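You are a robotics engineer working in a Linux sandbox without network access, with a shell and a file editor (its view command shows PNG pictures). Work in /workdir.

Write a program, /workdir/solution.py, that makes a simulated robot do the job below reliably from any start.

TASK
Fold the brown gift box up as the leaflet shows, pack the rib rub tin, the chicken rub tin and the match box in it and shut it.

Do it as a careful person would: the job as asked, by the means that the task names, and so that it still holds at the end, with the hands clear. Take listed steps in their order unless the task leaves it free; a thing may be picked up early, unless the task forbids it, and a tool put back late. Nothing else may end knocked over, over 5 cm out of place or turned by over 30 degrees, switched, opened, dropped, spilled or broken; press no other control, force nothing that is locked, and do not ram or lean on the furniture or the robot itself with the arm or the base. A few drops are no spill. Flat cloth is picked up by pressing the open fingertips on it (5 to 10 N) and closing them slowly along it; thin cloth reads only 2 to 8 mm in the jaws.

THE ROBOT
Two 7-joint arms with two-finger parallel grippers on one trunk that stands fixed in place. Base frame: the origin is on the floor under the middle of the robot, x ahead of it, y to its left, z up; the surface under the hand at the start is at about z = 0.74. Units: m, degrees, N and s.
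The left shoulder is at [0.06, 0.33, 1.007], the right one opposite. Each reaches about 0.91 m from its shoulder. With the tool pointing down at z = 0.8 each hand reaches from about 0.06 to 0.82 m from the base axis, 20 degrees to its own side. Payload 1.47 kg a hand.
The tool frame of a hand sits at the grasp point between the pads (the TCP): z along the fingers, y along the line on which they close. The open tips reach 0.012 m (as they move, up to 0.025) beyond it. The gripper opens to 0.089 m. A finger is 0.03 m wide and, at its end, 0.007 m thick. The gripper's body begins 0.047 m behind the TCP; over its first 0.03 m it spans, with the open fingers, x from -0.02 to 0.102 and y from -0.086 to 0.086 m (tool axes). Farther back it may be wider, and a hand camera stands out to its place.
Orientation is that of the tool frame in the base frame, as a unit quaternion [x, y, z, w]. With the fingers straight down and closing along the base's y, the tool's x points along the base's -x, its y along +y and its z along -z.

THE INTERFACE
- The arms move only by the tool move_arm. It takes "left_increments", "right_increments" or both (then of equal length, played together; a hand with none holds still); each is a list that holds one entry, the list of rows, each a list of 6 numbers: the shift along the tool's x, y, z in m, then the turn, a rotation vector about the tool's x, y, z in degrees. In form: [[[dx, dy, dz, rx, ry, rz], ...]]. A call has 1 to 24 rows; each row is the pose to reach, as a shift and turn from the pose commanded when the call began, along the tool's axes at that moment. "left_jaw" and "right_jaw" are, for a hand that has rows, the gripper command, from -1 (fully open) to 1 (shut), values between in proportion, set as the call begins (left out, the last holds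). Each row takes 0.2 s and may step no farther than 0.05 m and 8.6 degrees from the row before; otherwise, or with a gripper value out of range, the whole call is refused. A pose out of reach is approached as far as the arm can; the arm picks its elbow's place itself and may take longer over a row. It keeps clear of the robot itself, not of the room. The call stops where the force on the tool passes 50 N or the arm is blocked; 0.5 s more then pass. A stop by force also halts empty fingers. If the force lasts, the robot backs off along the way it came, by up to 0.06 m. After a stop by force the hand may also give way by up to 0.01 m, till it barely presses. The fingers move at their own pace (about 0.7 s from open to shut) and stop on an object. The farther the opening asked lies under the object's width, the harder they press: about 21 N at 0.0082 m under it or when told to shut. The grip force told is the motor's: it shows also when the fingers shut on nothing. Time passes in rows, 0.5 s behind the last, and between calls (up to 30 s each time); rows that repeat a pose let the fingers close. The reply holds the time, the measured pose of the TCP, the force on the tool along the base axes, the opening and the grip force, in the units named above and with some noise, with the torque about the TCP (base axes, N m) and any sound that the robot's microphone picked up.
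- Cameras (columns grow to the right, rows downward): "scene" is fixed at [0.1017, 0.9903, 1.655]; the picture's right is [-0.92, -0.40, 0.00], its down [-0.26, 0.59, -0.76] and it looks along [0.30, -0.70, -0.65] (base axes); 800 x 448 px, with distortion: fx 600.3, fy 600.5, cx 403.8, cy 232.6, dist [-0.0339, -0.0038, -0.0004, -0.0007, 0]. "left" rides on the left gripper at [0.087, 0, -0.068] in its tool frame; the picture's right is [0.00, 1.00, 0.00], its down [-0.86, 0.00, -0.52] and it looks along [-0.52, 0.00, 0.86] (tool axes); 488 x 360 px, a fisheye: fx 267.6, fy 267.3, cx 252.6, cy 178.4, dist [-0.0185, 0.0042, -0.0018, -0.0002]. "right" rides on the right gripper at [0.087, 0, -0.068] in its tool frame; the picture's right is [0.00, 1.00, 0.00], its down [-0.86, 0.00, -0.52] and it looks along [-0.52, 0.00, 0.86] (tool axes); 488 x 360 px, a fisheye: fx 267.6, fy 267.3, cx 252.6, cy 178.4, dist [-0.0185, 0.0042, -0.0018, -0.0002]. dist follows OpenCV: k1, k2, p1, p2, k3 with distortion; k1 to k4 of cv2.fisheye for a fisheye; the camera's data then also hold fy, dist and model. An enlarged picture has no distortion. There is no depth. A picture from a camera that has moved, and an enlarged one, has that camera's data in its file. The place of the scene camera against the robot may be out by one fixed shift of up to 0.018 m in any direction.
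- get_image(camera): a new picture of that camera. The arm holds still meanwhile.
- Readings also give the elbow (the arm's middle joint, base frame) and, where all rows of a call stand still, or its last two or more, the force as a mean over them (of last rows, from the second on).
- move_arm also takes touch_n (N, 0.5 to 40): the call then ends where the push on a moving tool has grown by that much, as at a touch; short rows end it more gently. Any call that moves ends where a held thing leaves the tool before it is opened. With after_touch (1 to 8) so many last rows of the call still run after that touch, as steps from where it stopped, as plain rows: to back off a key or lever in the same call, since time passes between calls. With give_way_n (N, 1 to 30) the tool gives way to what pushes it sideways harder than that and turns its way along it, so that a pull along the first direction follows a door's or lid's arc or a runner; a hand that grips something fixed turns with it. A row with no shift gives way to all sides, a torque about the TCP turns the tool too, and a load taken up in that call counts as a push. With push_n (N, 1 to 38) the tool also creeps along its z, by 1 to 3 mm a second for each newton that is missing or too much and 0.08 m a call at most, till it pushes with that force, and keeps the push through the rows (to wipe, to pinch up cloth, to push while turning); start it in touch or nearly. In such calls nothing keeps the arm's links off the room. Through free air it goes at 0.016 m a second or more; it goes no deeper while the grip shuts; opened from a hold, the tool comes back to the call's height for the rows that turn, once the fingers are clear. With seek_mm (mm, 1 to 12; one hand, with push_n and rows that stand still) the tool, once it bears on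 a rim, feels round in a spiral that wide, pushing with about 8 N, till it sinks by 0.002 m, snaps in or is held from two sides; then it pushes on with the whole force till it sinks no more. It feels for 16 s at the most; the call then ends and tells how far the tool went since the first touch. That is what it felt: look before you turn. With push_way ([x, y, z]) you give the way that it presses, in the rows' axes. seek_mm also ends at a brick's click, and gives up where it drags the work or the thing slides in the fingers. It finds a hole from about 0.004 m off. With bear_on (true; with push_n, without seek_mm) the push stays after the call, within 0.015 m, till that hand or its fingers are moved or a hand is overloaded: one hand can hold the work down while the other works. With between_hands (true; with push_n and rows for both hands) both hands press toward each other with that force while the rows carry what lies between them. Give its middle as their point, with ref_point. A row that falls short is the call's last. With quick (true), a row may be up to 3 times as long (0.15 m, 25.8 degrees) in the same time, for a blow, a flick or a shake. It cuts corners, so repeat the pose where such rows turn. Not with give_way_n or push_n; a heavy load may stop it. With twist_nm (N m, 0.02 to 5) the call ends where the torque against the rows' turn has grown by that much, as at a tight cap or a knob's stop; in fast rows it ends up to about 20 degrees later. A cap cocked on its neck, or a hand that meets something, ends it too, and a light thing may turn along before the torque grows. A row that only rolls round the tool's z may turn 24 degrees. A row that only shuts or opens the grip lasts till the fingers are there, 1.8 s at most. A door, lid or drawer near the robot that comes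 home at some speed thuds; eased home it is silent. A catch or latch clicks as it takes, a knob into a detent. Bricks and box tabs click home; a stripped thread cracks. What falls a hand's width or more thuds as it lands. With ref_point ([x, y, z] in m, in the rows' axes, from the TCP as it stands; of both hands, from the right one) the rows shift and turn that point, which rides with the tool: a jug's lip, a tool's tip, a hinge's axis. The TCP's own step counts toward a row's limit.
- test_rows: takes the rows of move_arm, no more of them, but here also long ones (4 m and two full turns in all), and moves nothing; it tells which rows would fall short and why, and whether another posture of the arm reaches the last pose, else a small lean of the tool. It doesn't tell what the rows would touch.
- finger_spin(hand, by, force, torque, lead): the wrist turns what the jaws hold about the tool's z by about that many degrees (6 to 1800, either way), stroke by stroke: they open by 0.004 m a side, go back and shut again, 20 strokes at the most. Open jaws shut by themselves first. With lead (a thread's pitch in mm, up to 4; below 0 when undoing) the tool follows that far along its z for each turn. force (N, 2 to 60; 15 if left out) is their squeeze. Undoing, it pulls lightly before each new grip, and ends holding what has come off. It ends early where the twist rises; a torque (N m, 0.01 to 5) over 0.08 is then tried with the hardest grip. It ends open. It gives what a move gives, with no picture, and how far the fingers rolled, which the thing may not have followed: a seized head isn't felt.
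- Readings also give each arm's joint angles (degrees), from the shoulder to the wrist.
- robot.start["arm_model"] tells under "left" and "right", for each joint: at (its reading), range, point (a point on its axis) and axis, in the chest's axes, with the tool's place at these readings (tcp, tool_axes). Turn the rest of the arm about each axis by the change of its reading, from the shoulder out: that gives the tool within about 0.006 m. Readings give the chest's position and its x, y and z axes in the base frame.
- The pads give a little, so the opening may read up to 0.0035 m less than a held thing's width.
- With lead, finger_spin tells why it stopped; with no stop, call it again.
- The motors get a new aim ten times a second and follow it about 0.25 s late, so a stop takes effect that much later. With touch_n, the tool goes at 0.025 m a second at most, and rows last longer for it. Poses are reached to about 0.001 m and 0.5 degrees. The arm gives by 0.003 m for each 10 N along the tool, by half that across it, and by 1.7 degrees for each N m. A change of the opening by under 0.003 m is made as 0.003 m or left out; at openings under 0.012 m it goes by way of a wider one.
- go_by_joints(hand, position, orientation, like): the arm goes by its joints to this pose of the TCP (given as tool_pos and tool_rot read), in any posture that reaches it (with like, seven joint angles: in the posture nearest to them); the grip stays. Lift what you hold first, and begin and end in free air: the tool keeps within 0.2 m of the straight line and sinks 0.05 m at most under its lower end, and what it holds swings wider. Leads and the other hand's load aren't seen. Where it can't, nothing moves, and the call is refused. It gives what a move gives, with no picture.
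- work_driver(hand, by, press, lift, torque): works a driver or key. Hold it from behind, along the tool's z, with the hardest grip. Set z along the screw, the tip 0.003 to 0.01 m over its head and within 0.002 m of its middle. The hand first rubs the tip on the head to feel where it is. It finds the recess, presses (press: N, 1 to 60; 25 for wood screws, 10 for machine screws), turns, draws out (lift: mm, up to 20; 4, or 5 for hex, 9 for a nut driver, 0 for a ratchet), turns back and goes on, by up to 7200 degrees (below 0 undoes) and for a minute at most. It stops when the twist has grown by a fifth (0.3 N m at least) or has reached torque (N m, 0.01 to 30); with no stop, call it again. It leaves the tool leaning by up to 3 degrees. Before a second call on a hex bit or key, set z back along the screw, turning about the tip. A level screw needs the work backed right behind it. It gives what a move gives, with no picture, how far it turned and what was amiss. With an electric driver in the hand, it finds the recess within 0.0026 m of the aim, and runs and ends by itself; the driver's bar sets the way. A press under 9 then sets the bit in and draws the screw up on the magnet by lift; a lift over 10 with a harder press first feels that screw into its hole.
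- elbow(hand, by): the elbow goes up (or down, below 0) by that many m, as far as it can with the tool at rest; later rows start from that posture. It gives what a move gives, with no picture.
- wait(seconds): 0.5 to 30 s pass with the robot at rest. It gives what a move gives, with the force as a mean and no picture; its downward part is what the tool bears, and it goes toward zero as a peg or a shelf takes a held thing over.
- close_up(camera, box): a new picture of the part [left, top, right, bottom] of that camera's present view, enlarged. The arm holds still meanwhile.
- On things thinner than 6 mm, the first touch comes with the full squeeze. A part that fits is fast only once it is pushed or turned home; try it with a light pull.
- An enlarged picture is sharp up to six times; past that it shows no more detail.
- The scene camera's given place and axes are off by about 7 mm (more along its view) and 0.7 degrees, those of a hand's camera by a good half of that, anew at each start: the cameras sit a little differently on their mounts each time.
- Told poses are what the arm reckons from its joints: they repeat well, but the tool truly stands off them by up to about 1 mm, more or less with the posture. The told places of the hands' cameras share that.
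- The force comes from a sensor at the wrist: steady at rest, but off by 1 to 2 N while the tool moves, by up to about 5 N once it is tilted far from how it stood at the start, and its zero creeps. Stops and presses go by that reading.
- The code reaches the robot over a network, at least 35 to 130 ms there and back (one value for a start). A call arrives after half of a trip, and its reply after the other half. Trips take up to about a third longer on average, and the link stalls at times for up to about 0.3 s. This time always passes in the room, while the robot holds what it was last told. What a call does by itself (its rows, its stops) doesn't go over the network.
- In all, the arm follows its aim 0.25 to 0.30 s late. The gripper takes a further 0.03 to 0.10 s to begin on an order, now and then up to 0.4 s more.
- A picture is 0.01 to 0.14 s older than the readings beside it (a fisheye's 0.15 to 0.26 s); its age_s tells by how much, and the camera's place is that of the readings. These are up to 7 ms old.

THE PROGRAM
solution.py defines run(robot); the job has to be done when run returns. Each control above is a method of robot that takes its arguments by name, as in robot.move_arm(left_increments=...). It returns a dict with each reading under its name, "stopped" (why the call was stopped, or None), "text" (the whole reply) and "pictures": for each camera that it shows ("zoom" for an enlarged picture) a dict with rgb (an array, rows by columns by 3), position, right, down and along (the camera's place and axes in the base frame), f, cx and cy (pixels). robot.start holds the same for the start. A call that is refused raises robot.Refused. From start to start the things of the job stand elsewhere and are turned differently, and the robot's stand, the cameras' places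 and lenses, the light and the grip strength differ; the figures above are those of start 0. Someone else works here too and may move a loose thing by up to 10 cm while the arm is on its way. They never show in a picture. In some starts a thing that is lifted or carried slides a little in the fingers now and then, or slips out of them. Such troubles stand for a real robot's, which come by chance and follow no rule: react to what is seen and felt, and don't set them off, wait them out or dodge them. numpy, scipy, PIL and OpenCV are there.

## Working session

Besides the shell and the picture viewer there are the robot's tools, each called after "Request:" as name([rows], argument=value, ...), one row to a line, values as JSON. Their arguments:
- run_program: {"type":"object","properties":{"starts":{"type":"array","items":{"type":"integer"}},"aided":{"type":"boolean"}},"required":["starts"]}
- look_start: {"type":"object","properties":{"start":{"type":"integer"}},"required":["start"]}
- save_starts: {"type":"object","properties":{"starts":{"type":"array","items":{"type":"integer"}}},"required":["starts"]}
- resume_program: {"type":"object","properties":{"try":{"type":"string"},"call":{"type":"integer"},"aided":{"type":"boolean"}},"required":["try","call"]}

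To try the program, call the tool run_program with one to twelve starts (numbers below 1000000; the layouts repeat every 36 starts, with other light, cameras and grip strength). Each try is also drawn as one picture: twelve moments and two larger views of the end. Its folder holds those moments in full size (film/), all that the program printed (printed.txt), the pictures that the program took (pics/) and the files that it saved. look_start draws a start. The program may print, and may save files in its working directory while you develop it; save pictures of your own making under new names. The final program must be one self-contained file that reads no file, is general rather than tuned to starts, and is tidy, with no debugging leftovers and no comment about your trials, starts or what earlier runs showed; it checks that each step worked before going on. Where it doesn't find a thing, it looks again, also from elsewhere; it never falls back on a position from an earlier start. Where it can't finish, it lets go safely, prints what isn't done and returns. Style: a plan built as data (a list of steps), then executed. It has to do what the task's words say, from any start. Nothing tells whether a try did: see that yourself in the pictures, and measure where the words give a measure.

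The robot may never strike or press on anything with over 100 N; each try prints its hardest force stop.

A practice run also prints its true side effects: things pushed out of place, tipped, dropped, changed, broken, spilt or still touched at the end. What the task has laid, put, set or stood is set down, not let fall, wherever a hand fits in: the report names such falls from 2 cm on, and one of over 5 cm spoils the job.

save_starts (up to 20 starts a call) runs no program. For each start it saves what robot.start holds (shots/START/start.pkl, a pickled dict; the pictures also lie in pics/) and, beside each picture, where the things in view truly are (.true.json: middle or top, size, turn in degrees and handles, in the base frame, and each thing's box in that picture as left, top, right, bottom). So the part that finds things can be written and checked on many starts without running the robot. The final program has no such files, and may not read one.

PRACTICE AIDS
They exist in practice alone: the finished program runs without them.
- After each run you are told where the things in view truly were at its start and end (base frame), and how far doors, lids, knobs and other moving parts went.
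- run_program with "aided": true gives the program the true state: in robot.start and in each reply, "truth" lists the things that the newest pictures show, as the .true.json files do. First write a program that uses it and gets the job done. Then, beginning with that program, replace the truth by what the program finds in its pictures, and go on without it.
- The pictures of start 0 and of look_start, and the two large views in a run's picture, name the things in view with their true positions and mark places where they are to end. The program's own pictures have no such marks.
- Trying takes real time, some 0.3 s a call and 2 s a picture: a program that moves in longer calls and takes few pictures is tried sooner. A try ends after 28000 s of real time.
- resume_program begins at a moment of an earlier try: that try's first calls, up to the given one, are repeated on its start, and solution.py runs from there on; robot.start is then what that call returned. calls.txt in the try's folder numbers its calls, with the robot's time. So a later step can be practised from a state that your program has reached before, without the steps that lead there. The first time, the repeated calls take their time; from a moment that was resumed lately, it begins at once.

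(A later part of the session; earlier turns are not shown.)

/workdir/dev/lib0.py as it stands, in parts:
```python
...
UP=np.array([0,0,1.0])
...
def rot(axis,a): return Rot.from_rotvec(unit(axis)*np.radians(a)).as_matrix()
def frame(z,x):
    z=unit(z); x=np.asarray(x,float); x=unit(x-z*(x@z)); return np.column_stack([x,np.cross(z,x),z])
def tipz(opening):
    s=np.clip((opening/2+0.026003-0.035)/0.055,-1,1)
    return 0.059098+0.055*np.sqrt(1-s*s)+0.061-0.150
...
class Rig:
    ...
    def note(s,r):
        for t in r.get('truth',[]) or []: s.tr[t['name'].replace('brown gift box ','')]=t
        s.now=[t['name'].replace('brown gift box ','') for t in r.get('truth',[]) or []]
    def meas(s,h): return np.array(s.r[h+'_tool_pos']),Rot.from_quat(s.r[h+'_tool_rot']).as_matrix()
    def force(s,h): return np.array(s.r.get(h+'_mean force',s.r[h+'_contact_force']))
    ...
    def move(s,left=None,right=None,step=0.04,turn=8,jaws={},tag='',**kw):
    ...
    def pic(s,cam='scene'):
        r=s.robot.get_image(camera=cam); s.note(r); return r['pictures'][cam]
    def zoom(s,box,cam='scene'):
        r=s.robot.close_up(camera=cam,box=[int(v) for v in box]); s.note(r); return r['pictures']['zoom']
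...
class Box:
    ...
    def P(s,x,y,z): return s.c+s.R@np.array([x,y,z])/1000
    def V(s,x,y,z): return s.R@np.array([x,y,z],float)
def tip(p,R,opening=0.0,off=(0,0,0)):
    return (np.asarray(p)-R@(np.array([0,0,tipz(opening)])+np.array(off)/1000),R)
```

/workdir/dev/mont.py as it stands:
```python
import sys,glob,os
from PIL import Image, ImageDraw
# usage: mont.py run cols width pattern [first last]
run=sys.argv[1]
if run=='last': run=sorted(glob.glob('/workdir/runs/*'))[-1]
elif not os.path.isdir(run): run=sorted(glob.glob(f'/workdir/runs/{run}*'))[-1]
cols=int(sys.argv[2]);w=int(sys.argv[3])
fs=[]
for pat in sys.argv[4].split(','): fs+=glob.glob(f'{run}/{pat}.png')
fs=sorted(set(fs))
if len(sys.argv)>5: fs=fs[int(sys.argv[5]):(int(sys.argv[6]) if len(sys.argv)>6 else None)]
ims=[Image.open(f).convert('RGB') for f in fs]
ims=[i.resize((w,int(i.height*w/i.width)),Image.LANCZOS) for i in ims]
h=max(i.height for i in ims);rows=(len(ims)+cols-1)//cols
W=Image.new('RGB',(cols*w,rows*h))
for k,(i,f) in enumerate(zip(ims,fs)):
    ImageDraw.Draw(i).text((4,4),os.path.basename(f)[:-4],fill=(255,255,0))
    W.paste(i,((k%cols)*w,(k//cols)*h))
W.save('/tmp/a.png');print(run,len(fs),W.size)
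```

Request:
run_program(starts=[12], aided=true)

```text
start 12: the program ran to its end; ended at 40 s after 25 calls; force stops 0; side effects: rub box is still touched; picture: runs/009_start12/film.png
truly, at the start (base frame, m): brown gift box middle [0.487, -0.042, 0.741], turned -94.0 degrees; rib rub tin middle [0.479, -0.463, 0.748], turned 100.0 degrees; brown gift box inside top [0.491, -0.043, 0.743], turned -94.0 degrees; chicken rub tin middle [0.592, -0.363, 0.748], turned 80.0 degrees; match box middle [0.486, 0.392, 0.748], turned 79.0 degrees; brown gift box left outer wall middle [0.498, 0.102, 0.741], turned to 0.0 degrees (shut 90.0, open 0.0); brown gift box left front ear middle [0.396, 0.1, 0.741], turned to -0.0 degrees (shut 90.0, open 0.0); brown gift box left wall top middle [0.501, 0.142, 0.741], turned to 0.0 degrees (shut 90.0, open 0.0); brown gift box left inner wall middle [0.504, 0.181, 0.741], turned to 0.0 degrees (shut 90.0, open 0.0); brown gift box left back ear middle [0.599, 0.084, 0.741], turned to 0.0 degrees (shut 90.0, open 0.0); brown gift box front wall middle [0.384, -0.034, 0.741], turned to 0.0 degrees (shut 90.0, open 0.0); brown gift box back wall middle [0.59, -0.05, 0.741], turned to -0.0 degrees (shut 90.0, open 0.0); brown gift box right inner wall middle [0.47, -0.266, 0.741], turned to 0.0 degrees (shut 90.0, open 0.0); brown gift box right front ear middle [0.375, -0.169, 0.741], turned to -0.0 degrees (shut 90.0, open 0.0); brown gift box left lid wing middle [0.701, 0.066, 0.741], turned to 0.0 degrees (shut 90.0, open 0.0); brown gift box right wall top middle [0.473, -0.227, 0.741], turned to 0.0 degrees (shut 90.0, open 0.0)
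truly, at the end (base frame, m): brown gift box middle [0.489, -0.044, 0.742], turned -94.0 degrees; rib rub tin middle [0.479, -0.463, 0.748], turned 100.0 degrees; brown gift box inside top [0.493, -0.044, 0.743], turned -94.0 degrees; chicken rub tin middle [0.592, -0.363, 0.748], turned 80.0 degrees; match box middle [0.486, 0.392, 0.748], turned 79.0 degrees; brown gift box back wall middle [0.592, -0.052, 0.741], turned to 0.0 degrees (shut 90.0, open 0.0); brown gift box front wall middle [0.387, -0.036, 0.742], turned to 0.0 degrees (shut 90.0, open 0.0); brown gift box right front ear middle [0.378, -0.171, 0.742], turned to 0.0 degrees (shut 90.0, open 0.0); brown gift box left back ear middle [0.601, 0.083, 0.742], turned to 0.0 degrees (shut 90.0, open 0.0); brown gift box left outer wall middle [0.5, 0.101, 0.742], turned to 0.2 degrees (shut 90.0, open 0.0); brown gift box lid middle [0.693, -0.059, 0.742], turned to -0.0 degrees (shut 90.0, open 0.0); brown gift box right outer wall middle [0.478, -0.189, 0.742], turned to 0.1 degrees (shut 90.0, open 0.0); brown gift box right back ear middle [0.58, -0.186, 0.742], turned to 0.0 degrees (shut 90.0, open 0.0); brown gift box left front ear middle [0.398, 0.098, 0.742], turned to -0.0 degrees (shut 90.0, open 0.0); brown gift box left wall top middle [0.503, 0.14, 0.742], turned to -0.0 degrees (shut 90.0, open 0.0); brown gift box left lid wing middle [0.703, 0.065, 0.741], turned to 0.0 degrees (shut 90.0, open 0.0)
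truly, parts that move: brown gift box left outer wall turns from 90 (shut) to 0 (open) degrees: 0 at the start, 0 to 0.2 on the way, 0.2 at the end; brown gift box left front ear turns from 90 (shut) to 0 (open) degrees: -0 at the start, -0 to -0 on the way, -0 at the end; brown gift box left wall top turns from 90 (shut) to 0 (open) degrees: 0 at the start, 0 to 0 on the way, -0 at the end; brown gift box left inner wall turns from 90 (shut) to 0 (open) degrees: 0 at the start, 0 to 0 on the way, 0 at the end; brown gift box left back ear turns from 90 (shut) to 0 (open) degrees: 0 at the start, 0 to 0 on the way, 0 at the end; brown gift box front wall turns from 90 (shut) to 0 (open) degrees: 0 at the start, 0 to 0 on the way, 0 at the end; brown gift box back wall turns from 90 (shut) to 0 (open) degrees: -0 at the start, -0 to -0 on the way, 0 at the end; brown gift box right inner wall turns from 90 (shut) to 0 (open) degrees: 0 at the start, 0 to 0 on the way, 0 at the end
[hold] l p=[544.3 -27.6 759.2] err=[ 1.4 -1.5 -0.1] F=[-5.2  2.9 17.3] 
[down] r p=[382.5 -63.6 758.6] err=[-0.3  0.6  0.1] F=[ 0.5 -0.3 -0.6] 
[table] r p=[382.8 -63.8 754.6] err=[ 0.   0.4 -3.9] F=[-0.2 -0.6  2. ] 
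table [  29.8 -146.1    0.3] [ 0.6 -0.2  2. ] 0.0 [0.489, -0.044]
-143 [  29.9 -143.2    0.3] [ 0.  -0.1  0.8] 0.0 [0.489, -0.044]
-141 [  29.6 -141.7    0.3] [ 0.1 -1.2  2.5] 0.0 [0.489, -0.044]
-140 [  30.6 -139.8    0.5] [0.1 0.1 0.4] 0.0 [0.489, -0.044]
-139.5 [  30.6 -139.9    0.5] [0.  0.  0.2] 0.0 [0.489, -0.044]
-139 [  30.4 -139.6    0.4] [ 0.4 -1.3  2.4] 0.0 [0.489, -0.044]
-138.5 [  30.3 -139.1    0.4] [-0.1  0.   0.1] 0.0 [0.489, -0.044]
-138 [  29.9 -138.1    0.7] [ 0.1 -0.8  1.4] 0.0 [0.489, -0.044]
1 [  30.  -138.6    1.5] [0.2 0.  0.1] 0.0 [0.489, -0.044]
2 [  30.  -138.     2.7] [ 0.4 -0.1  0.1] 0.0 [0.489, -0.044]
3 [  30.  -138.2    4. ] [ 0.3 -0.   0.1] 0.0 [0.489, -0.044]
4 [  30.  -138.7    5.2] [-0.   0.2  0.3] 0.0 [0.489, -0.044]
6 [  30.2 -138.2    7.4] [-0.1  0.2 -0.2] 0.0 [0.489, -0.044]
8 [  30.1 -137.9   10.2] [ 0.   0.1 -0.1] 0.0 [0.489, -0.044]
12 [  29.9 -137.3   15.6] [0.2 0.1 0.4] 0.0 [0.489, -0.044]
16 [  29.8 -135.8   20.4] [0.1 0.2 0. ] 0.0 [0.489, -0.044]
22 [  30.  -133.4   27.7] [0.1 0.  0.2] 0.0 [0.489, -0.044]
30 [  29.8 -129.5   36.6] [ 0.3 -0.1  0.1] 0.0 [0.489, -0.044]
```

```bash
cd /workdir; head -9 runs/009_start12/calls.txt | tr '\n' ';'; cat > dev/e6.py <<'EOF'
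def run(robot):
    g=Rig(robot); t=g.tr['brown gift box']; B=Box([0.487,-0.042],-94.3)
    O=0.0889
    R0=frame(B.V(0,0,-1),B.V(1,0,0))
    RR=rot(B.V(1,0,0),3)@R0
    sg=np.sign(RR[:,1]@B.V(0,-1,0)); off=(0,sg*O*500,0)
    T=lambda p,R=RR: tip(p,R,O,off)
    def st(tag):
        p,R=g.meas('right'); q=B.R.T@(p+R@(np.array([0,sg*O/2,tipz(O)]))-B.c)*1000
        b=g.tr['brown gift box']
        print(tag,np.round(q,1),np.round(B.R.T@g.force('right'),1),g.tr['front wall']['now'],b['centre'][:2]); return q
    g.verbose=False
    z=0.3
    for y in np.arange(-138,-130,0.5):
        g.move(right=[T(B.P(30,y,z+0.2))]*3); st(y)
        if (B.R.T@g.force('right'))[1]<-4: break
    for a in (1,2,3,4,6,8,12,16,22,30):
        g.move(right=[T(B.P(30,y+73*(1-np.cos(np.radians(a))),z+0.2+73*np.sin(np.radians(a))))]*3); st(a)
    g.zoom([200,130,560,350])
EOF
cat dev/lib0.py dev/e6.py > solution.py
```

```text
1 5.4 s move_arm;2 8.5 s move_arm;3 10.9 s move_arm;4 13.2 s move_arm;5 15.9 s move_arm;6 18.1 s move_arm;7 18.2 s get_image;8 19.5 s move_arm;9 20.8 s move_arm;
```

Request:
resume_program(try="runs/009_start12", call=9, aided=true)

```text
start 12: the program ran to its end; ended at 42 s after 17 calls; force stops 0; side effects: rub box is still touched; rub box front is still touched; picture: runs/010_start12/film.png
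truly, at the start (base frame, m): brown gift box middle [0.487, -0.042, 0.741], turned -94.0 degrees; rib rub tin middle [0.479, -0.463, 0.748], turned 100.0 degrees; brown gift box inside top [0.491, -0.043, 0.743], turned -94.0 degrees; chicken rub tin middle [0.592, -0.363, 0.748], turned 80.0 degrees; match box middle [0.486, 0.392, 0.748], turned 79.0 degrees; brown gift box left outer wall middle [0.498, 0.102, 0.741], turned to 0.0 degrees (shut 90.0, open 0.0); brown gift box left front ear middle [0.396, 0.1, 0.741], turned to -0.0 degrees (shut 90.0, open 0.0); brown gift box left wall top middle [0.501, 0.142, 0.741], turned to 0.0 degrees (shut 90.0, open 0.0); brown gift box left inner wall middle [0.504, 0.181, 0.741], turned to 0.0 degrees (shut 90.0, open 0.0); brown gift box left back ear middle [0.599, 0.084, 0.741], turned to 0.0 degrees (shut 90.0, open 0.0); brown gift box front wall middle [0.384, -0.034, 0.741], turned to 0.0 degrees (shut 90.0, open 0.0); brown gift box back wall middle [0.59, -0.05, 0.741], turned to -0.0 degrees (shut 90.0, open 0.0); brown gift box right inner wall middle [0.47, -0.266, 0.741], turned to 0.0 degrees (shut 90.0, open 0.0); brown gift box right front ear middle [0.375, -0.169, 0.741], turned to -0.0 degrees (shut 90.0, open 0.0); brown gift box left lid wing middle [0.701, 0.066, 0.741], turned to 0.0 degrees (shut 90.0, open 0.0); brown gift box right wall top middle [0.473, -0.227, 0.741], turned to 0.0 degrees (shut 90.0, open 0.0)
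truly, at the end (base frame, m): brown gift box middle [0.493, -0.045, 0.751], turned -94.0 degrees; rib rub tin middle [0.479, -0.463, 0.748], turned 100.0 degrees; brown gift box inside top [0.497, -0.045, 0.752], turned -94.0 degrees; chicken rub tin middle [0.592, -0.363, 0.748], turned 80.0 degrees; match box middle [0.486, 0.392, 0.748], turned 79.0 degrees; brown gift box front wall middle [0.392, -0.038, 0.768], turned to 5.7 degrees (shut 90.0, open 0.0); brown gift box back wall middle [0.595, -0.052, 0.741], turned to 8.0 degrees (shut 90.0, open 0.0); brown gift box right front ear middle [0.384, -0.172, 0.768], turned to 0.0 degrees (shut 90.0, open 0.0); brown gift box left back ear middle [0.603, 0.083, 0.741], turned to 0.1 degrees (shut 90.0, open 0.0); brown gift box left outer wall middle [0.503, 0.1, 0.751], turned to 1.2 degrees (shut 90.0, open 0.0); brown gift box lid middle [0.696, -0.059, 0.742], turned to 0.0 degrees (shut 90.0, open 0.0); brown gift box right outer wall middle [0.483, -0.189, 0.751], turned to 1.0 degrees (shut 90.0, open 0.0); brown gift box right back ear middle [0.584, -0.186, 0.742], turned to 0.0 degrees (shut 90.0, open 0.0); brown gift box left front ear middle [0.402, 0.097, 0.768], turned to -0.0 degrees (shut 90.0, open 0.0); brown gift box left wall top middle [0.506, 0.14, 0.752], turned to -0.0 degrees (shut 90.0, open 0.0); brown gift box left lid wing middle [0.705, 0.066, 0.742], turned to 0.0 degrees (shut 90.0, open 0.0)
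truly, parts that move: brown gift box left outer wall turns from 90 (shut) to 0 (open) degrees: 0 at the start, 0 to 1.2 on the way, 1.2 at the end; brown gift box left front ear turns from 90 (shut) to 0 (open) degrees: -0 at the start, -0 to -0 on the way, -0 at the end; brown gift box left wall top turns from 90 (shut) to 0 (open) degrees: 0 at the start, 0 to 0 on the way, -0 at the end; brown gift box left inner wall turns from 90 (shut) to 0 (open) degrees: 0 at the start, 0 to 0 on the way, 0 at the end; brown gift box left back ear turns from 90 (shut) to 0 (open) degrees: 0 at the start, 0 to 0.1 on the way, 0.1 at the end; brown gift box front wall turns from 90 (shut) to 0 (open) degrees: 0 at the start, 0 to 5.7 on the way, 5.7 at the end; brown gift box back wall turns from 90 (shut) to 0 (open) degrees: -0 at the start, -0 to 8 on the way, 8 at the end; brown gift box right inner wall turns from 90 (shut) to 0 (open) degrees: 0 at the start, 0 to 0 on the way, 0 at the end
-138.0 [  29.5 -137.7    0.4] [-0.2  0.2  0.5] 0.0 [0.489, -0.044]
-137.5 [  30.5 -137.3    0.7] [-0.6 -0.8 -0.2] 0.0 [0.489, -0.044]
-137.0 [  30.6 -137.     0.5] [ 0.1 -1.9 -0.2] -0.0 [0.489, -0.044]
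-136.5 [  30.6 -137.     0.6] [ 0.5 -2.5 -0.5] -0.0 [0.489, -0.044]
-136.0 [  30.8 -136.9    0.5] [ 1. -4. -0.] -0.0 [0.489, -0.044]
-135.5 [  30.9 -136.8    0.4] [ 0.9 -4.3  0.4] -0.0 [0.489, -0.044]
1 [  31.  -136.5    0.9] [ 0.8 -4.2 -0.3] 0.1 [0.49, -0.044]
2 [  31.  -136.1    2.7] [ 0.9 -4.3 -0.2] 0.4 [0.49, -0.044]
3 [  30.7 -136.     3.1] [ 1.8 -4.1 -0.3] 0.5 [0.49, -0.044]
4 [  30.8 -135.9    5.7] [ 0.9 -3.5 -0.2] 0.9 [0.49, -0.044]
6 [  30.6 -135.7    7.1] [ 1.8 -4.5 -0.4] 1.2 [0.49, -0.044]
8 [  30.8 -135.2    9.6] [ 0.6 -4.2 -0.5] 1.5 [0.49, -0.044]
12 [  30.8 -134.8   14.9] [ 2.4 -3.7 -0.5] 2.0 [0.49, -0.044]
16 [  30.8 -134.2   19.5] [ 1.2 -4.6 -0.5] 2.6 [0.491, -0.044]
22 [  31.2 -132.9   27.3] [ 1.4 -6.4 -0.1] 3.9 [0.491, -0.044]
30 [  31.1 -130.    35.8] [ 2.4 -9.1  0.8] 5.7 [0.493, -0.045]
```

```bash
cd /workdir; cat > dev/e7.py <<'EOF'
def run(robot):
    g=Rig(robot); t=g.tr['brown gift box']; B=Box([0.487,-0.042],-94.3)
    O=0.0889; Z=[200,130,560,350]
    g.verbose=False
    RL=frame(B.V(0.0,-0.45,-1),B.V(0,1,0))
    g.move(left=[tip(B.P(-20,10,40),RL,O),tip(B.P(-20,10,10),RL,O)],tag='over')
    g.move(left=[g.cmd['left']]*8,push_n=12,push_way=-UP,bear_on=True,tag='hold')
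    R0=frame(B.V(0,0,-1),B.V(1,0,0))
    RR=rot(B.V(1,0,0),5)@R0; o=0.045
    sg=np.sign(RR[:,1]@B.V(0,-1,0)); off=(0,sg*o*500,0)
    T=lambda p,R=RR: tip(p,R,o,off)
    def st(tag):
        p,R=g.meas('right'); q=B.R.T@(p+R@(np.array([0,sg*o/2,tipz(o)]))-B.c)*1000
        b=g.tr['brown gift box']
        print(tag,np.round(q,1),np.round(B.R.T@g.force('right'),1),g.tr['front wall']['now'],b['centre'],b['tilt'],g.force('left'),g.r['stopped'] or ''); return q
    g.move(right=[T(B.P(50,-146,40)),T(B.P(50,-146,4))],jaws={'right':o},tag='down')
    g.move(right=[g.cmd['right']]*8,push_n=3,push_way=-UP,tag='table')
    z=st('table')[2]; g.pic('right')
    g.move(right=[T(B.P(50,-145,z+0.2))]*2)
    g.move(right=[g.cmd['right']]*10,push_n=4,push_way=B.V(0,1,0),tag='pre'); st('pre')
    p0=g.cmd['right'][0]
    arc=lambda a:(p0+B.V(0,0.073*(1-np.cos(np.radians(a))),0.073*np.sin(np.radians(a))),RR)
    g.move(right=[arc(a) for a in np.linspace(0,45,13)[1:]],push_n=3,push_way=B.V(0,1,0)); st('arc')
    def at(a,r=60):
        a=np.radians(a); return T(B.P(50,-65.5-r*np.cos(a)-1.5*np.sin(a),1.5+r*np.sin(a)-1.5*np.cos(a)))
    g.move(right=[T(B.P(50,-135,52))],step=0.005); st('rel45')
    g.move(right=[T(B.P(50,-145,30)),T(B.P(50,-145,5))],step=0.02); st('rel45')
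    g.zoom(Z)
    for y in (-120,-100,-85,-75,-68):
        g.move(right=[T(B.P(50,y,10+(y+120)*0.8))]*3,step=0.01); st(y)
    g.zoom(Z)
    g.move(right=[T(B.P(50,-140,40))],step=0.01); st('rel90')
    g.r=robot.wait(seconds=10); g.note(g.r); st('wait')
    g.move(right=[T(B.P(50,-120,15))],step=0.02)
    for a in (60,90,105,120):
        g.move(right=[at(a)]*3,step=0.01); st(a)
    g.zoom(Z)
    g.move(right=[at(90),T(B.P(50,-140,40))],step=0.01); st('rel120')
    g.r=robot.wait(seconds=10); g.note(g.r); st('wait')
    g.zoom(Z)
EOF
cat dev/lib0.py dev/e7.py > solution.py
```

```text
(no output)
```

Request:
resume_program(try="runs/009_start12", call=2, aided=true)

```text
start 12: the program ran to its end; ended at 72 s after 28 calls; force stops 0; side effects: rub box is still touched; picture: runs/011_start12/film.png
truly, at the start (base frame, m): brown gift box middle [0.487, -0.042, 0.741], turned -94.0 degrees; rib rub tin middle [0.479, -0.463, 0.748], turned 100.0 degrees; brown gift box inside top [0.491, -0.043, 0.743], turned -94.0 degrees; chicken rub tin middle [0.592, -0.363, 0.748], turned 80.0 degrees; match box middle [0.486, 0.392, 0.748], turned 79.0 degrees; brown gift box left outer wall middle [0.498, 0.102, 0.741], turned to 0.0 degrees (shut 90.0, open 0.0); brown gift box left front ear middle [0.396, 0.1, 0.741], turned to -0.0 degrees (shut 90.0, open 0.0); brown gift box left wall top middle [0.501, 0.142, 0.741], turned to 0.0 degrees (shut 90.0, open 0.0); brown gift box left inner wall middle [0.504, 0.181, 0.741], turned to 0.0 degrees (shut 90.0, open 0.0); brown gift box left back ear middle [0.599, 0.084, 0.741], turned to 0.0 degrees (shut 90.0, open 0.0); brown gift box front wall middle [0.384, -0.034, 0.741], turned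 to 0.0 degrees (shut 90.0, open 0.0); brown gift box back wall middle [0.59, -0.05, 0.741], turned to -0.0 degrees (shut 90.0, open 0.0); brown gift box right inner wall middle [0.47, -0.266, 0.741], turned to 0.0 degrees (shut 90.0, open 0.0); brown gift box right front ear middle [0.375, -0.169, 0.741], turned to -0.0 degrees (shut 90.0, open 0.0); brown gift box left lid wing middle [0.701, 0.066, 0.741], turned to 0.0 degrees (shut 90.0, open 0.0); brown gift box right wall top middle [0.473, -0.227, 0.741], turned to 0.0 degrees (shut 90.0, open 0.0)
truly, at the end (base frame, m): brown gift box middle [0.489, -0.044, 0.741], turned -94.0 degrees; rib rub tin middle [0.479, -0.463, 0.748], turned 100.0 degrees; brown gift box inside top [0.493, -0.044, 0.743], turned -94.0 degrees; chicken rub tin middle [0.592, -0.363, 0.748], turned 80.0 degrees; match box middle [0.486, 0.392, 0.748], turned 79.0 degrees; brown gift box front wall middle [0.387, -0.036, 0.742], turned to 0.4 degrees (shut 90.0, open 0.0); brown gift box back wall middle [0.592, -0.051, 0.741], turned to 0.0 degrees (shut 90.0, open 0.0); brown gift box right front ear middle [0.378, -0.171, 0.742], turned to -0.0 degrees (shut 90.0, open 0.0); brown gift box left outer wall middle [0.5, 0.101, 0.742], turned to 0.0 degrees (shut 90.0, open 0.0); brown gift box left back ear middle [0.6, 0.084, 0.741], turned to 0.0 degrees (shut 90.0, open 0.0); brown gift box left front ear middle [0.398, 0.098, 0.742], turned to -0.0 degrees (shut 90.0, open 0.0); brown gift box left wall top middle [0.503, 0.141, 0.742], turned to -0.0 degrees (shut 90.0, open 0.0); brown gift box right outer wall middle [0.479, -0.188, 0.741], turned to 0.0 degrees (shut 90.0, open 0.0); brown gift box right back ear middle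 [0.581, -0.186, 0.742], turned to 0.0 degrees (shut 90.0, open 0.0); brown gift box lid middle [0.693, -0.058, 0.742], turned to -0.0 degrees (shut 90.0, open 0.0); brown gift box right wall top middle [0.476, -0.228, 0.742], turned to -0.0 degrees (shut 90.0, open 0.0)
truly, parts that move: brown gift box left outer wall turns from 90 (shut) to 0 (open) degrees: 0 at the start, 0 to 0 on the way, 0 at the end; brown gift box left front ear turns from 90 (shut) to 0 (open) degrees: -0 at the start, -0 to -0 on the way, -0 at the end; brown gift box left wall top turns from 90 (shut) to 0 (open) degrees: 0 at the start, 0 to 0 on the way, -0 at the end; brown gift box left inner wall turns from 90 (shut) to 0 (open) degrees: 0 at the start, 0 to 0 on the way, -0 at the end; brown gift box left back ear turns from 90 (shut) to 0 (open) degrees: 0 at the start, 0 to 0 on the way, 0 at the end; brown gift box front wall turns from 90 (shut) to 0 (open) degrees: 0 at the start, 0 to 0.4 on the way, 0.4 at the end; brown gift box back wall turns from 90 (shut) to 0 (open) degrees: -0 at the start, -0 to -0 on the way, 0 at the end; brown gift box right inner wall turns from 90 (shut) to 0 (open) degrees: 0 at the start, 0 to 0 on the way, 0 at the end
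table [  50.9 -147.     0.6] [ 0.7 -0.3  2.6] 0.1 [0.488, -0.043, 0.741] 0 [-3.39  2.48 11.89] 
pre [  50.6 -136.5    0.4] [-0.2 -1.8  1.1] -0.0 [0.489, -0.044, 0.741] 0 [-2.48  1.42 11.72] 
arc [  50.4 -102.3   52.6] [0.3 0.  0. ] 0.4 [0.489, -0.044, 0.741] 0 [-1.7  0.4 12.1] 
rel45 [  49.9 -135.2   52.1] [0.1 0.5 0.3] 0.4 [0.489, -0.044, 0.741] 0 [-1.5  0.3 11.9] 
rel45 [  49.6 -144.7    4.7] [0.4 0.1 0.3] 0.4 [0.489, -0.044, 0.741] 0 [-1.9  0.5 12.7] 
-120 [  50.1 -120.3    9.7] [ 0.2 -0.   0.4] 0.4 [0.489, -0.044, 0.741] 0 [-1.54  0.43 12.04] 
-100 [ 50.3 -99.9  26.3] [ 0.3 -0.1  0. ] 0.4 [0.489, -0.044, 0.741] 0 [-1.51  0.39 12.  ] 
-85 [ 49.9 -84.6  38.4] [0.2 0.  0.2] 0.4 [0.489, -0.044, 0.741] 0 [-1.5   0.41 12.01] 
-75 [ 49.7 -75.5  46.3] [-0.2 -0.1  0.1] 0.4 [0.489, -0.044, 0.741] 0 [-1.49  0.39 11.97] 
-68 [ 50.1 -68.   51.9] [-0.   0.3  0.1] 0.4 [0.489, -0.044, 0.741] 0 [-1.5   0.41 12.  ] 
rel90 [  49.6 -139.6   39.8] [0.3 0.3 0.2] 0.4 [0.489, -0.044, 0.741] 0 [-1.4  0.3 11.9] 
wait [  49.6 -139.3   39.7] [0.3 0.3 0.2] 0.4 [0.489, -0.044, 0.741] 0 [-1.44  0.38 12.02] 
60 [ 49.4 -96.1  52.9] [0.2 0.1 0. ] 0.4 [0.489, -0.044, 0.741] 0 [-1.4   0.41 11.99] 
90 [ 49.9 -66.6  61.8] [0.3 0.1 0.2] 0.4 [0.489, -0.044, 0.741] 0 [-1.42  0.39 12.  ] 
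105 [ 49.7 -50.9  60. ] [-0.1  0.2  0.3] 0.4 [0.489, -0.044, 0.741] 0 [-1.41  0.43 11.97] 
120 [ 50.3 -36.3  54.9] [0.1 0.1 0.2] 0.4 [0.489, -0.044, 0.741] 0 [-1.35  0.39 11.85] 
rel120 [  49.7 -139.6   40.5] [ 0.2 -0.4  0. ] 0.4 [0.489, -0.044, 0.741] 0 [-1.2  0.4 11.8] 
wait [  49.7 -139.5   40.3] [ 0.2 -0.5 -0. ] 0.4 [0.489, -0.044, 0.741] 0 [-1.31  0.43 11.9 ]
```

```bash
cd /workdir; python3 dev/mont.py last 2 600 'pics/*zoom'
```

```text
/workdir/runs/011_start12 4 (1200, 672)
```

View /tmp/a.png

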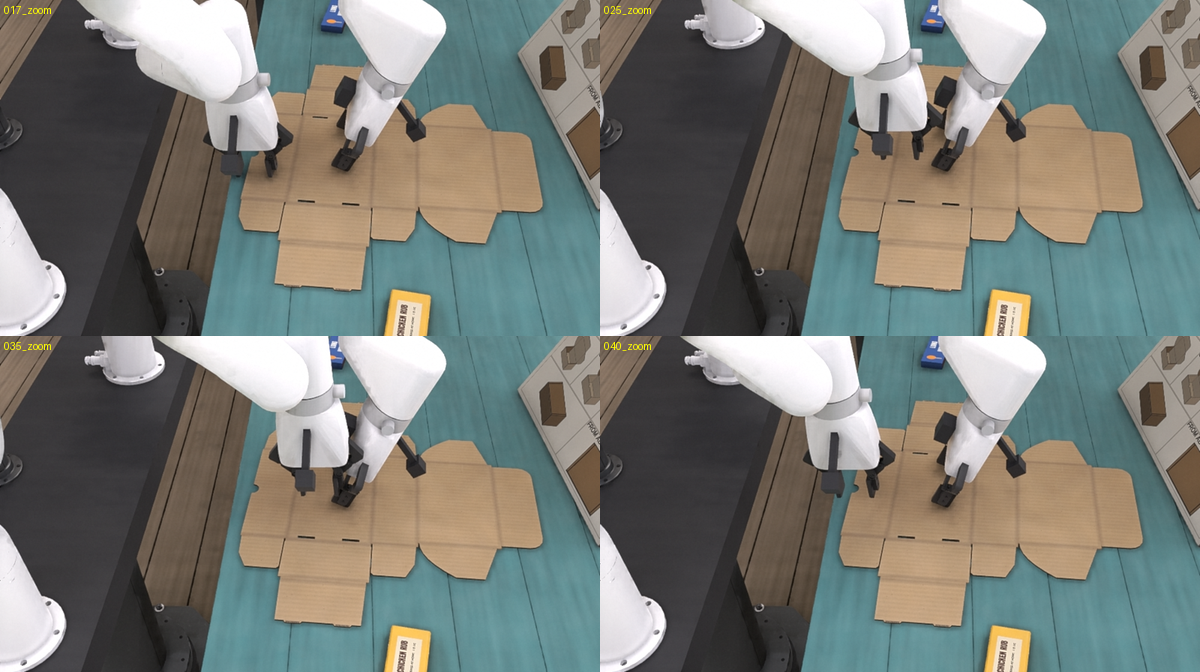

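```bash
cd /workdir; head -7 runs/011_start12/calls.txt | tr '\n' ';'; python3 - <<'EOF'
s=open('/workdir/dev/e7.py').read()
a=s.index("    g.move(right=[T(B.P(50,-145,z+0.2))]*2)"); b=s.index("    def at(a")
s=s[:a]+'''    y=-141
    for k in range(25):
        g.move(right=[T(B.P(50,y,z+0.1))]*3); f=B.R.T@g.force('right'); st(y)
        if -f[1]-0.5*max(f[2],0)>4: break
        y+=1 if -f[1]<1.5 else 0.5
    for a0,a1 in ((0,10),(10,25),(25,45)):
        g.move(right=[T(B.P(50,y+73*(1-np.cos(np.radians(a))),z+0.1+73*np.sin(np.radians(a)))) for a in np.linspace(a0,a1,5)[1:]]); st(a1)
'''+s[b:]
open('/workdir/dev/e7.py','w').write(s)
EOF
cat dev/lib0.py dev/e7.py > solution.py
```

```text
1 5.4 s move_arm;2 8.5 s move_arm;3 11.4 s move_arm;4 13.6 s move_arm;5 16.3 s move_arm;6 18.6 s move_arm;7 18.7 s get_image;
```

Request:
resume_program(try="runs/009_start12", call=2, aided=true)

```text
start 12: the program ran to its end; ended at 83 s after 39 calls; force stops 0; side effects: rub box is still touched; picture: runs/012_start12/film.png
truly, at the start (base frame, m): brown gift box middle [0.487, -0.042, 0.741], turned -94.0 degrees; rib rub tin middle [0.479, -0.463, 0.748], turned 100.0 degrees; brown gift box inside top [0.491, -0.043, 0.743], turned -94.0 degrees; chicken rub tin middle [0.592, -0.363, 0.748], turned 80.0 degrees; match box middle [0.486, 0.392, 0.748], turned 79.0 degrees; brown gift box left outer wall middle [0.498, 0.102, 0.741], turned to 0.0 degrees (shut 90.0, open 0.0); brown gift box left front ear middle [0.396, 0.1, 0.741], turned to -0.0 degrees (shut 90.0, open 0.0); brown gift box left wall top middle [0.501, 0.142, 0.741], turned to 0.0 degrees (shut 90.0, open 0.0); brown gift box left inner wall middle [0.504, 0.181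, 0.741], turned to 0.0 degrees (shut 90.0, open 0.0); brown gift box left back ear middle [0.599, 0.084, 0.741], turned to 0.0 degrees (shut 90.0, open 0.0); brown gift box front wall middle [0.384, -0.034, 0.741], turned to 0.0 degrees (shut 90.0, open 0.0); brown gift box back wall middle [0.59, -0.05, 0.741], turned to -0.0 degrees (shut 90.0, open 0.0); brown gift box right inner wall middle [0.47, -0.266, 0.741], turned to 0.0 degrees (shut 90.0, open 0.0); brown gift box right front ear middle [0.375, -0.169, 0.741], turned to -0.0 degrees (shut 90.0, open 0.0); brown gift box left lid wing middle [0.701, 0.066, 0.741], turned to 0.0 degrees (shut 90.0, open 0.0); brown gift box right wall top middle [0.473, -0.227, 0.741], turned to 0.0 degrees (shut 90.0, open 0.0)
truly, at the end (base frame, m): brown gift box middle [0.49, -0.044, 0.741], turned -94.0 degrees; rib rub tin middle [0.479, -0.463, 0.748], turned 100.0 degrees; brown gift box inside top [0.494, -0.044, 0.743], turned -94.0 degrees; chicken rub tin middle [0.592, -0.363, 0.748], turned 80.0 degrees; match box middle [0.486, 0.392, 0.748], turned 79.0 degrees; brown gift box front wall middle [0.387, -0.036, 0.742], turned to 0.0 degrees (shut 90.0, open 0.0); brown gift box back wall middle [0.592, -0.051, 0.741], turned to 0.0 degrees (shut 90.0, open 0.0); brown gift box right front ear middle [0.378, -0.171, 0.742], turned to -0.0 degrees (shut 90.0, open 0.0); brown gift box left outer wall middle [0.5, 0.101, 0.742], turned to 0.0 degrees (shut 90.0, open 0.0); brown gift box left back ear middle [0.601, 0.084, 0.741], turned to 0.0 degrees (shut 90.0, open 0.0); brown gift box left front ear middle [0.398, 0.099, 0.742], turned to 0.0 degrees (shut 90.0, open 0.0); brown gift box left wall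 top middle [0.503, 0.141, 0.742], turned to -0.0 degrees (shut 90.0, open 0.0); brown gift box right outer wall middle [0.479, -0.188, 0.741], turned to 0.0 degrees (shut 90.0, open 0.0); brown gift box right back ear middle [0.581, -0.186, 0.742], turned to 0.0 degrees (shut 90.0, open 0.0); brown gift box lid middle [0.693, -0.058, 0.742], turned to -0.0 degrees (shut 90.0, open 0.0); brown gift box right wall top middle [0.476, -0.228, 0.742], turned to -0.0 degrees (shut 90.0, open 0.0)
truly, parts that move: brown gift box left outer wall turns from 90 (shut) to 0 (open) degrees: 0 at the start, 0 to 0 on the way, 0 at the end; brown gift box left front ear turns from 90 (shut) to 0 (open) degrees: -0 at the start, -0 to -0 on the way, 0 at the end; brown gift box left wall top turns from 90 (shut) to 0 (open) degrees: 0 at the start, 0 to 0 on the way, -0 at the end; brown gift box left inner wall turns from 90 (shut) to 0 (open) degrees: 0 at the start, 0 to 0 on the way, -0 at the end; brown gift box left back ear turns from 90 (shut) to 0 (open) degrees: 0 at the start, 0 to 0 on the way, 0 at the end; brown gift box front wall turns from 90 (shut) to 0 (open) degrees: 0 at the start, 0 to 0.1 on the way, 0 at the end; brown gift box back wall turns from 90 (shut) to 0 (open) degrees: -0 at the start, -0 to -0 on the way, 0 at the end; brown gift box right inner wall turns from 90 (shut) to 0 (open) degrees: 0 at the start, 0 to 0 on the way, 0 at the end
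35  2.43 11.89] 
-139 [  50.2 -139.5    0.7] [0.  0.  0.2] 0.1 [0.488, -0.043, 0.741] 0 [-3.28  2.4  11.84] 
-138 [  49.8 -138.4    0.8] [-0.  -0.7  0.4] 0.1 [0.488, -0.043, 0.741] 0 [-3.25  2.34 11.76] 
-137 [  50.  -138.1    0.8] [ 0.5 -2.4  0.5] 0.1 [0.488, -0.043, 0.741] 0 [-2.88  2.11 11.54] 
-136.5 [  50.1 -138.     0.7] [ 0.6 -2.7  0.7] 0.0 [0.488, -0.043, 0.741] 0 [-2.57  1.95 11.41] 
-136.0 [  50.2 -137.1    0.5] [ 0.4 -3.4  1. ] 0.0 [0.489, -0.043, 0.741] 0 [-1.87  1.23 11.33] 
-135.5 [  50.2 -137.1    0.5] [ 0.4 -3.4  1.1] 0.0 [0.489, -0.043, 0.741] 0 [-1.96  0.93 12.31] 
-135.0 [  50.3 -136.9    0.5] [ 0.3 -4.1  1.6] -0.0 [0.489, -0.043, 0.741] 0 [-1.76  0.87 12.18] 
-134.5 [  50.3 -136.9    0.5] [ 0.3 -4.1  1.6] -0.0 [0.489, -0.043, 0.741] 0 [-1.72  0.91 12.17] 
-134.0 [  50.4 -135.9    0.7] [ 0.7 -5.1  1.9] -0.0 [0.489, -0.043, 0.741] 0 [-0.92  0.72 11.96] 
10 [  50.6 -133.3   13.6] [ 0.1  0.1 -0.1] 0.0 [0.49, -0.043, 0.741] 0 [-0.8  0.6 11.9] 
25 [  49.5 -127.4   32.1] [0.  0.  0.2] 0.0 [0.49, -0.043, 0.741] 0 [-0.8  0.6 11.9] 
45 [  50.4 -112.7   52.6] [0.  0.  0.1] 0.0 [0.49, -0.043, 0.741] 0 [-0.9  0.7 12. ] 
rel45 [  49.9 -135.2   52.2] [0.1 0.  0.1] 0.0 [0.49, -0.043, 0.741] 0 [-0.8  0.6 12. ] 
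rel45 [  50.3 -145.7    5. ] [-0.1  0.1  0.1] 0.0 [0.49, -0.043, 0.741] 0 [-0.8  0.6 12.1] 
-120 [  50.4 -119.6   10.5] [0.1 0.2 0.3] 0.0 [0.49, -0.043, 0.741] 0 [-0.88  0.7  12.01] 
-100 [  50.1 -100.4   26.5] [-0.   0.2  0.1] 0.0 [0.49, -0.043, 0.741] 0 [-0.83  0.68 11.98] 
-85 [ 49.8 -85.6  38.1] [ 0.2 -0.1  0.2] 0.0 [0.49, -0.043, 0.741] 0 [-0.82  0.67 11.99] 
-75 [ 50.2 -75.3  46.2] [0.4 0.2 0.3] 0.0 [0.49, -0.043, 0.741] 0 [-0.84  0.66 11.98] 
-68 [ 50.2 -68.7  52.3] [0.2 0.  0.4] 0.0 [0.49, -0.043, 0.741] 0 [-0.81  0.65 12.01] 
rel90 [  49.9 -140.3   40.1] [0.4 0.  0.1] 0.0 [0.49, -0.043, 0.741] 0 [-0.7  0.5 11.7] 
wait [  50.  -140.1   40. ] [ 0.5 -0.   0.2] 0.0 [0.49, -0.043, 0.741] 0 [-0.84  0.67 11.93] 
60 [ 50.4 -97.   53.6] [ 0.1 -0.2  0.1] 0.0 [0.49, -0.043, 0.741] 0 [-0.81  0.71 11.95] 
90 [ 50.1 -67.3  61.8] [-0.2 -0.   0.2] 0.0 [0.49, -0.043, 0.741] 0 [-0.89  0.71 11.97] 
105 [ 50.4 -51.6  60.3] [-0.1 -0.2  0.4] 0.0 [0.49, -0.043, 0.741] 0 [-0.83  0.72 11.91] 
120 [ 50.3 -36.9  55.2] [0.2 0.3 0.2] 0.0 [0.49, -0.044, 0.741] 0 [-0.78  0.71 11.85] 
rel120 [  50.6 -140.    40.3] [ 0.  -0.4  0.3] 0.0 [0.49, -0.044, 0.741] 0 [-0.7  0.6 11.8] 
wait [  50.7 -139.8   40.2] [-0.1 -0.3  0.2] 0.0 [0.49, -0.044, 0.741] 0 [-0.8   0.78 11.86]
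```

```bash
cd /workdir; python3 dev/mont.py last 2 600 'pics/*zoom'
```

```text
/workdir/runs/012_start12 4 (1200, 672)
```

View /tmp/a.png

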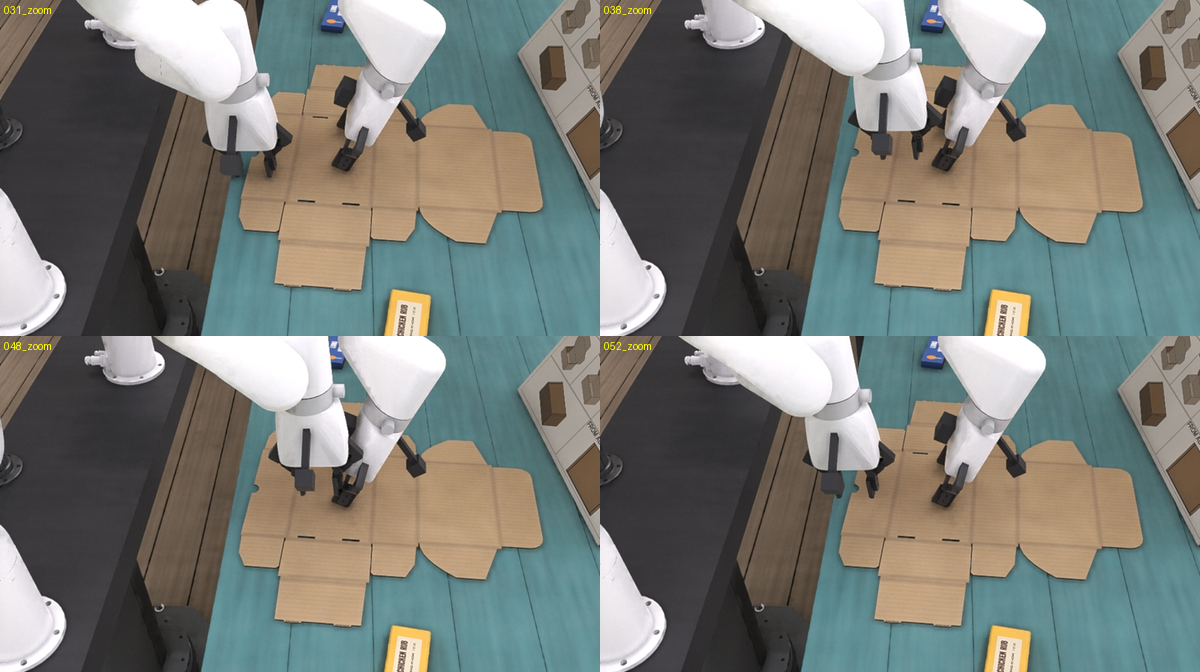

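```bash
cd /workdir; cat > dev/e8.py <<'EOF'
def run(robot):
    g=Rig(robot); B=Box([0.487,-0.042],-94.3)
    g.verbose=False
    R0=frame(B.V(0,0,-1),B.V(1,0,0))
    y0=-140
    for tilt,o,dz,pre,n in ((2,0.0889,-0.3,5,4),(2,0.0889,-0.3,5,1),(2,0.0889,0.4,5,4),(5,0.0889,-0.3,5,4),(5,0.045,-0.3,5,4),(2,0.0889,-0.3,9,4)):
        RR=rot(B.V(1,0,0),tilt)@R0
        sg=np.sign(RR[:,1]@B.V(0,-1,0)); off=(0,sg*o*500,0)
        T=lambda p,R=RR: tip(p,R,o,off)
        def st():
            p,R=g.meas('right'); q=B.R.T@(p+R@(np.array([0,sg*o/2,tipz(o)]))-B.c)*1000
            return q,B.R.T@g.force('right'),g.tr['front wall']['now']
        g.move(right=[T(B.P(40,y0-4,10)),T(B.P(40,y0-4,10)),T(B.P(40,y0-4,2))],jaws={'right':o})
        g.move(right=[g.cmd['right']]*5,push_n=3,push_way=-UP)
        q,f,a=st(); z=q[2]+dz; out=f'tilt {tilt} o {o} dz {dz} n {n}: table z {q[2]:.1f} f {f[2]:.1f}'
        if y0==-140: g.pic('right')
        y=y0+2
        for k in range(12):
            g.move(right=[T(B.P(40,y,z))]*2); q,f,a=st()
            if -f[1]-0.7*max(f[2],0)>pre-1: break
            y+=np.clip((pre+f[1]+0.7*max(f[2],0))*0.4,0.5,2)
        out+=f' | y {y:.1f} {np.round(q[1:],1)} {np.round(f[1:],1)}'; y0=q[1]-2
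        for h in (2,4,8):
            p=g.cmd['right'][0]; e=T(B.P(40,y+h*h/146,z+h))
            g.move(right=[e],step=np.linalg.norm(e[0]-p)/n+1e-6); q,f,a=st(); out+=f' | z {q[2]:.1f} {np.round(f[1:],1)} a={a}'
        g.move(right=[T(B.P(40,y,z+1.5)),T(B.P(40,y-6,z+1.5))],step=0.003); q,f,a=st()
        print(out,'| end',a,g.tr['brown gift box']['centre'])
EOF
cat dev/lib0.py dev/e8.py > solution.py
```

```text
(no output)
```

Request:
resume_program(try="runs/012_start12", call=5, aided=true)

```text
start 12: the program ran to its end; ended at 109 s after 74 calls; force stops 0; side effects: rub box is still touched; picture: runs/013_start12/film.png
truly, at the start (base frame, m): brown gift box middle [0.487, -0.042, 0.741], turned -94.0 degrees; rib rub tin middle [0.479, -0.463, 0.748], turned 100.0 degrees; brown gift box inside top [0.491, -0.043, 0.743], turned -94.0 degrees; chicken rub tin middle [0.592, -0.363, 0.748], turned 80.0 degrees; match box middle [0.486, 0.392, 0.748], turned 79.0 degrees; brown gift box left outer wall middle [0.498, 0.102, 0.741], turned to 0.0 degrees (shut 90.0, open 0.0); brown gift box left front ear middle [0.396, 0.1, 0.741], turned to -0.0 degrees (shut 90.0, open 0.0); brown gift box left wall top middle [0.501, 0.142, 0.741], turned to 0.0 degrees (shut 90.0, open 0.0); brown gift box left inner wall middle [0.504, 0.181, 0.741], turned to 0.0 degrees (shut 90.0, open 0.0); brown gift box left back ear middle [0.599, 0.084, 0.741], turned to 0.0 degrees (shut 90.0, open 0.0); brown gift box front wall middle [0.384, -0.034, 0.741], turned to 0.0 degrees (shut 90.0, open 0.0); brown gift box back wall middle [0.59, -0.05, 0.741], turned to -0.0 degrees (shut 90.0, open 0.0); brown gift box right inner wall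 middle [0.47, -0.266, 0.741], turned to 0.0 degrees (shut 90.0, open 0.0); brown gift box right front ear middle [0.375, -0.169, 0.741], turned to -0.0 degrees (shut 90.0, open 0.0); brown gift box left lid wing middle [0.701, 0.066, 0.741], turned to 0.0 degrees (shut 90.0, open 0.0); brown gift box right wall top middle [0.473, -0.227, 0.741], turned to 0.0 degrees (shut 90.0, open 0.0)
truly, at the end (base frame, m): brown gift box middle [0.497, -0.045, 0.741], turned -92.0 degrees; rib rub tin middle [0.479, -0.463, 0.748], turned 100.0 degrees; brown gift box inside top [0.501, -0.045, 0.743], turned -92.0 degrees; chicken rub tin middle [0.592, -0.363, 0.748], turned 80.0 degrees; match box middle [0.486, 0.392, 0.748], turned 79.0 degrees; brown gift box front wall middle [0.395, -0.04, 0.742], turned to 1.1 degrees (shut 90.0, open 0.0); brown gift box back wall middle [0.6, -0.049, 0.741], turned to 0.0 degrees (shut 90.0, open 0.0); brown gift box right front ear middle [0.39, -0.175, 0.742], turned to -0.0 degrees (shut 90.0, open 0.0); brown gift box left outer wall middle [0.503, 0.1, 0.742], turned to 0.1 degrees (shut 90.0, open 0.0); brown gift box left back ear middle [0.604, 0.086, 0.742], turned to 0.0 degrees (shut 90.0, open 0.0); brown gift box right outer wall middle [0.492, -0.189, 0.741], turned to 0.0 degrees (shut 90.0, open 0.0); brown gift box left front ear middle [0.401, 0.094, 0.742], turned to 0.0 degrees (shut 90.0, open 0.0); brown gift box left wall top middle [0.505, 0.14, 0.742], turned to -0.0 degrees (shut 90.0, open 0.0); brown gift box right wall top middle [0.49, -0.229, 0.742], turned to -0.0 degrees (shut 90.0, open 0.0); brown gift box right back ear middle [0.594, -0.184, 0.742], turned to 0.0 degrees (shut 90.0, open 0.0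); brown gift box lid middle [0.702, -0.053, 0.742], turned to -0.0 degrees (shut 90.0, open 0.0)
truly, parts that move: brown gift box left outer wall turns from 90 (shut) to 0 (open) degrees: 0 at the start, 0 to 0.1 on the way, 0.1 at the end; brown gift box left front ear turns from 90 (shut) to 0 (open) degrees: -0 at the start, -0 to -0 on the way, 0 at the end; brown gift box left wall top turns from 90 (shut) to 0 (open) degrees: 0 at the start, 0 to 0 on the way, -0 at the end; brown gift box left inner wall turns from 90 (shut) to 0 (open) degrees: 0 at the start, 0 to 0 on the way, -0 at the end; brown gift box left back ear turns from 90 (shut) to 0 (open) degrees: 0 at the start, 0 to 0 on the way, 0 at the end; brown gift box front wall turns from 90 (shut) to 0 (open) degrees: 0 at the start, 0 to 6.4 on the way, 1.1 at the end; brown gift box back wall turns from 90 (shut) to 0 (open) degrees: -0 at the start, -0 to -0 on the way, 0 at the end; brown gift box right inner wall turns from 90 (shut) to 0 (open) degrees: 0 at the start, 0 to 0 on the way, 0 at the end
tilt 2 o 0.0889 dz -0.3 n 4: table z 0.3 f 2.6 | y -130.6 [-134.8    0.2] [-7.5  4.2] | z 0.4 [-5.6  0. ] a=0.1 | z 1.6 [-5.5 -0.4] a=1.1 | z 6.2 [-5.2 -1.2] a=4.5 | end 0.4 [0.492, -0.044, 0.741]
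tilt 2 o 0.0889 dz -0.3 n 1: table z 0.2 f 2.4 | y -130.7 [-134.1    0.2] [-6.9  3.4] | z 0.9 [-5.2 -0.1] a=0.7 | z 2.9 [-4.5 -0.5] a=2.5 | z 6.6 [-5.3 -1.1] a=5.3 | end 0.7 [0.492, -0.044, 0.741]
tilt 2 o 0.0889 dz 0.4 n 4: table z 0.3 f 2.6 | y -131.1 [-133.6    0.4] [-4.5 -0.2] | z 1.4 [-3.2 -0.6] a=1.6 | z 3.5 [-3.  -0.9] a=3.3 | z 7.5 [-4.3 -1.3] a=6.4 | end 1.2 [0.492, -0.044, 0.741]
tilt 5 o 0.0889 dz -0.3 n 4: table z 0.4 f 2.7 | y -129.0 [-133.2    0.5] [-6.8  3.1] | z 0.7 [-6.  -0.2] a=1.3 | z 2.3 [-4.9 -0.4] a=2.7 | z 6.4 [-6.1 -1.2] a=5.8 | end 1.2 [0.492, -0.044, 0.741]
tilt 5 o 0.045 dz -0.3 n 4: table z 0.7 f 2.9 | y -128.4 [-132.7    0.3] [-7.1  4.3] | z 0.5 [-6.4 -0.1] a=1.1 | z 2.9 [-6.3 -1.1] a=3.0 | z 6.3 [-5.8 -1.5] a=5.7 | end 1.2 [0.493, -0.044, 0.741]
tilt 2 o 0.0889 dz -0.3 n 4: table z 0.3 f 2.6 | y -123.2 [-128.6    0.1] [-12.5   6.1] | z 0.3 [-9.1  0.7] a=1.1 | z 1.9 [-7.6 -0.5] a=2.4 | z 5.9 [-7.8 -1.1] a=5.5 | end 1.1 [0.497, -0.045, 0.741]
```

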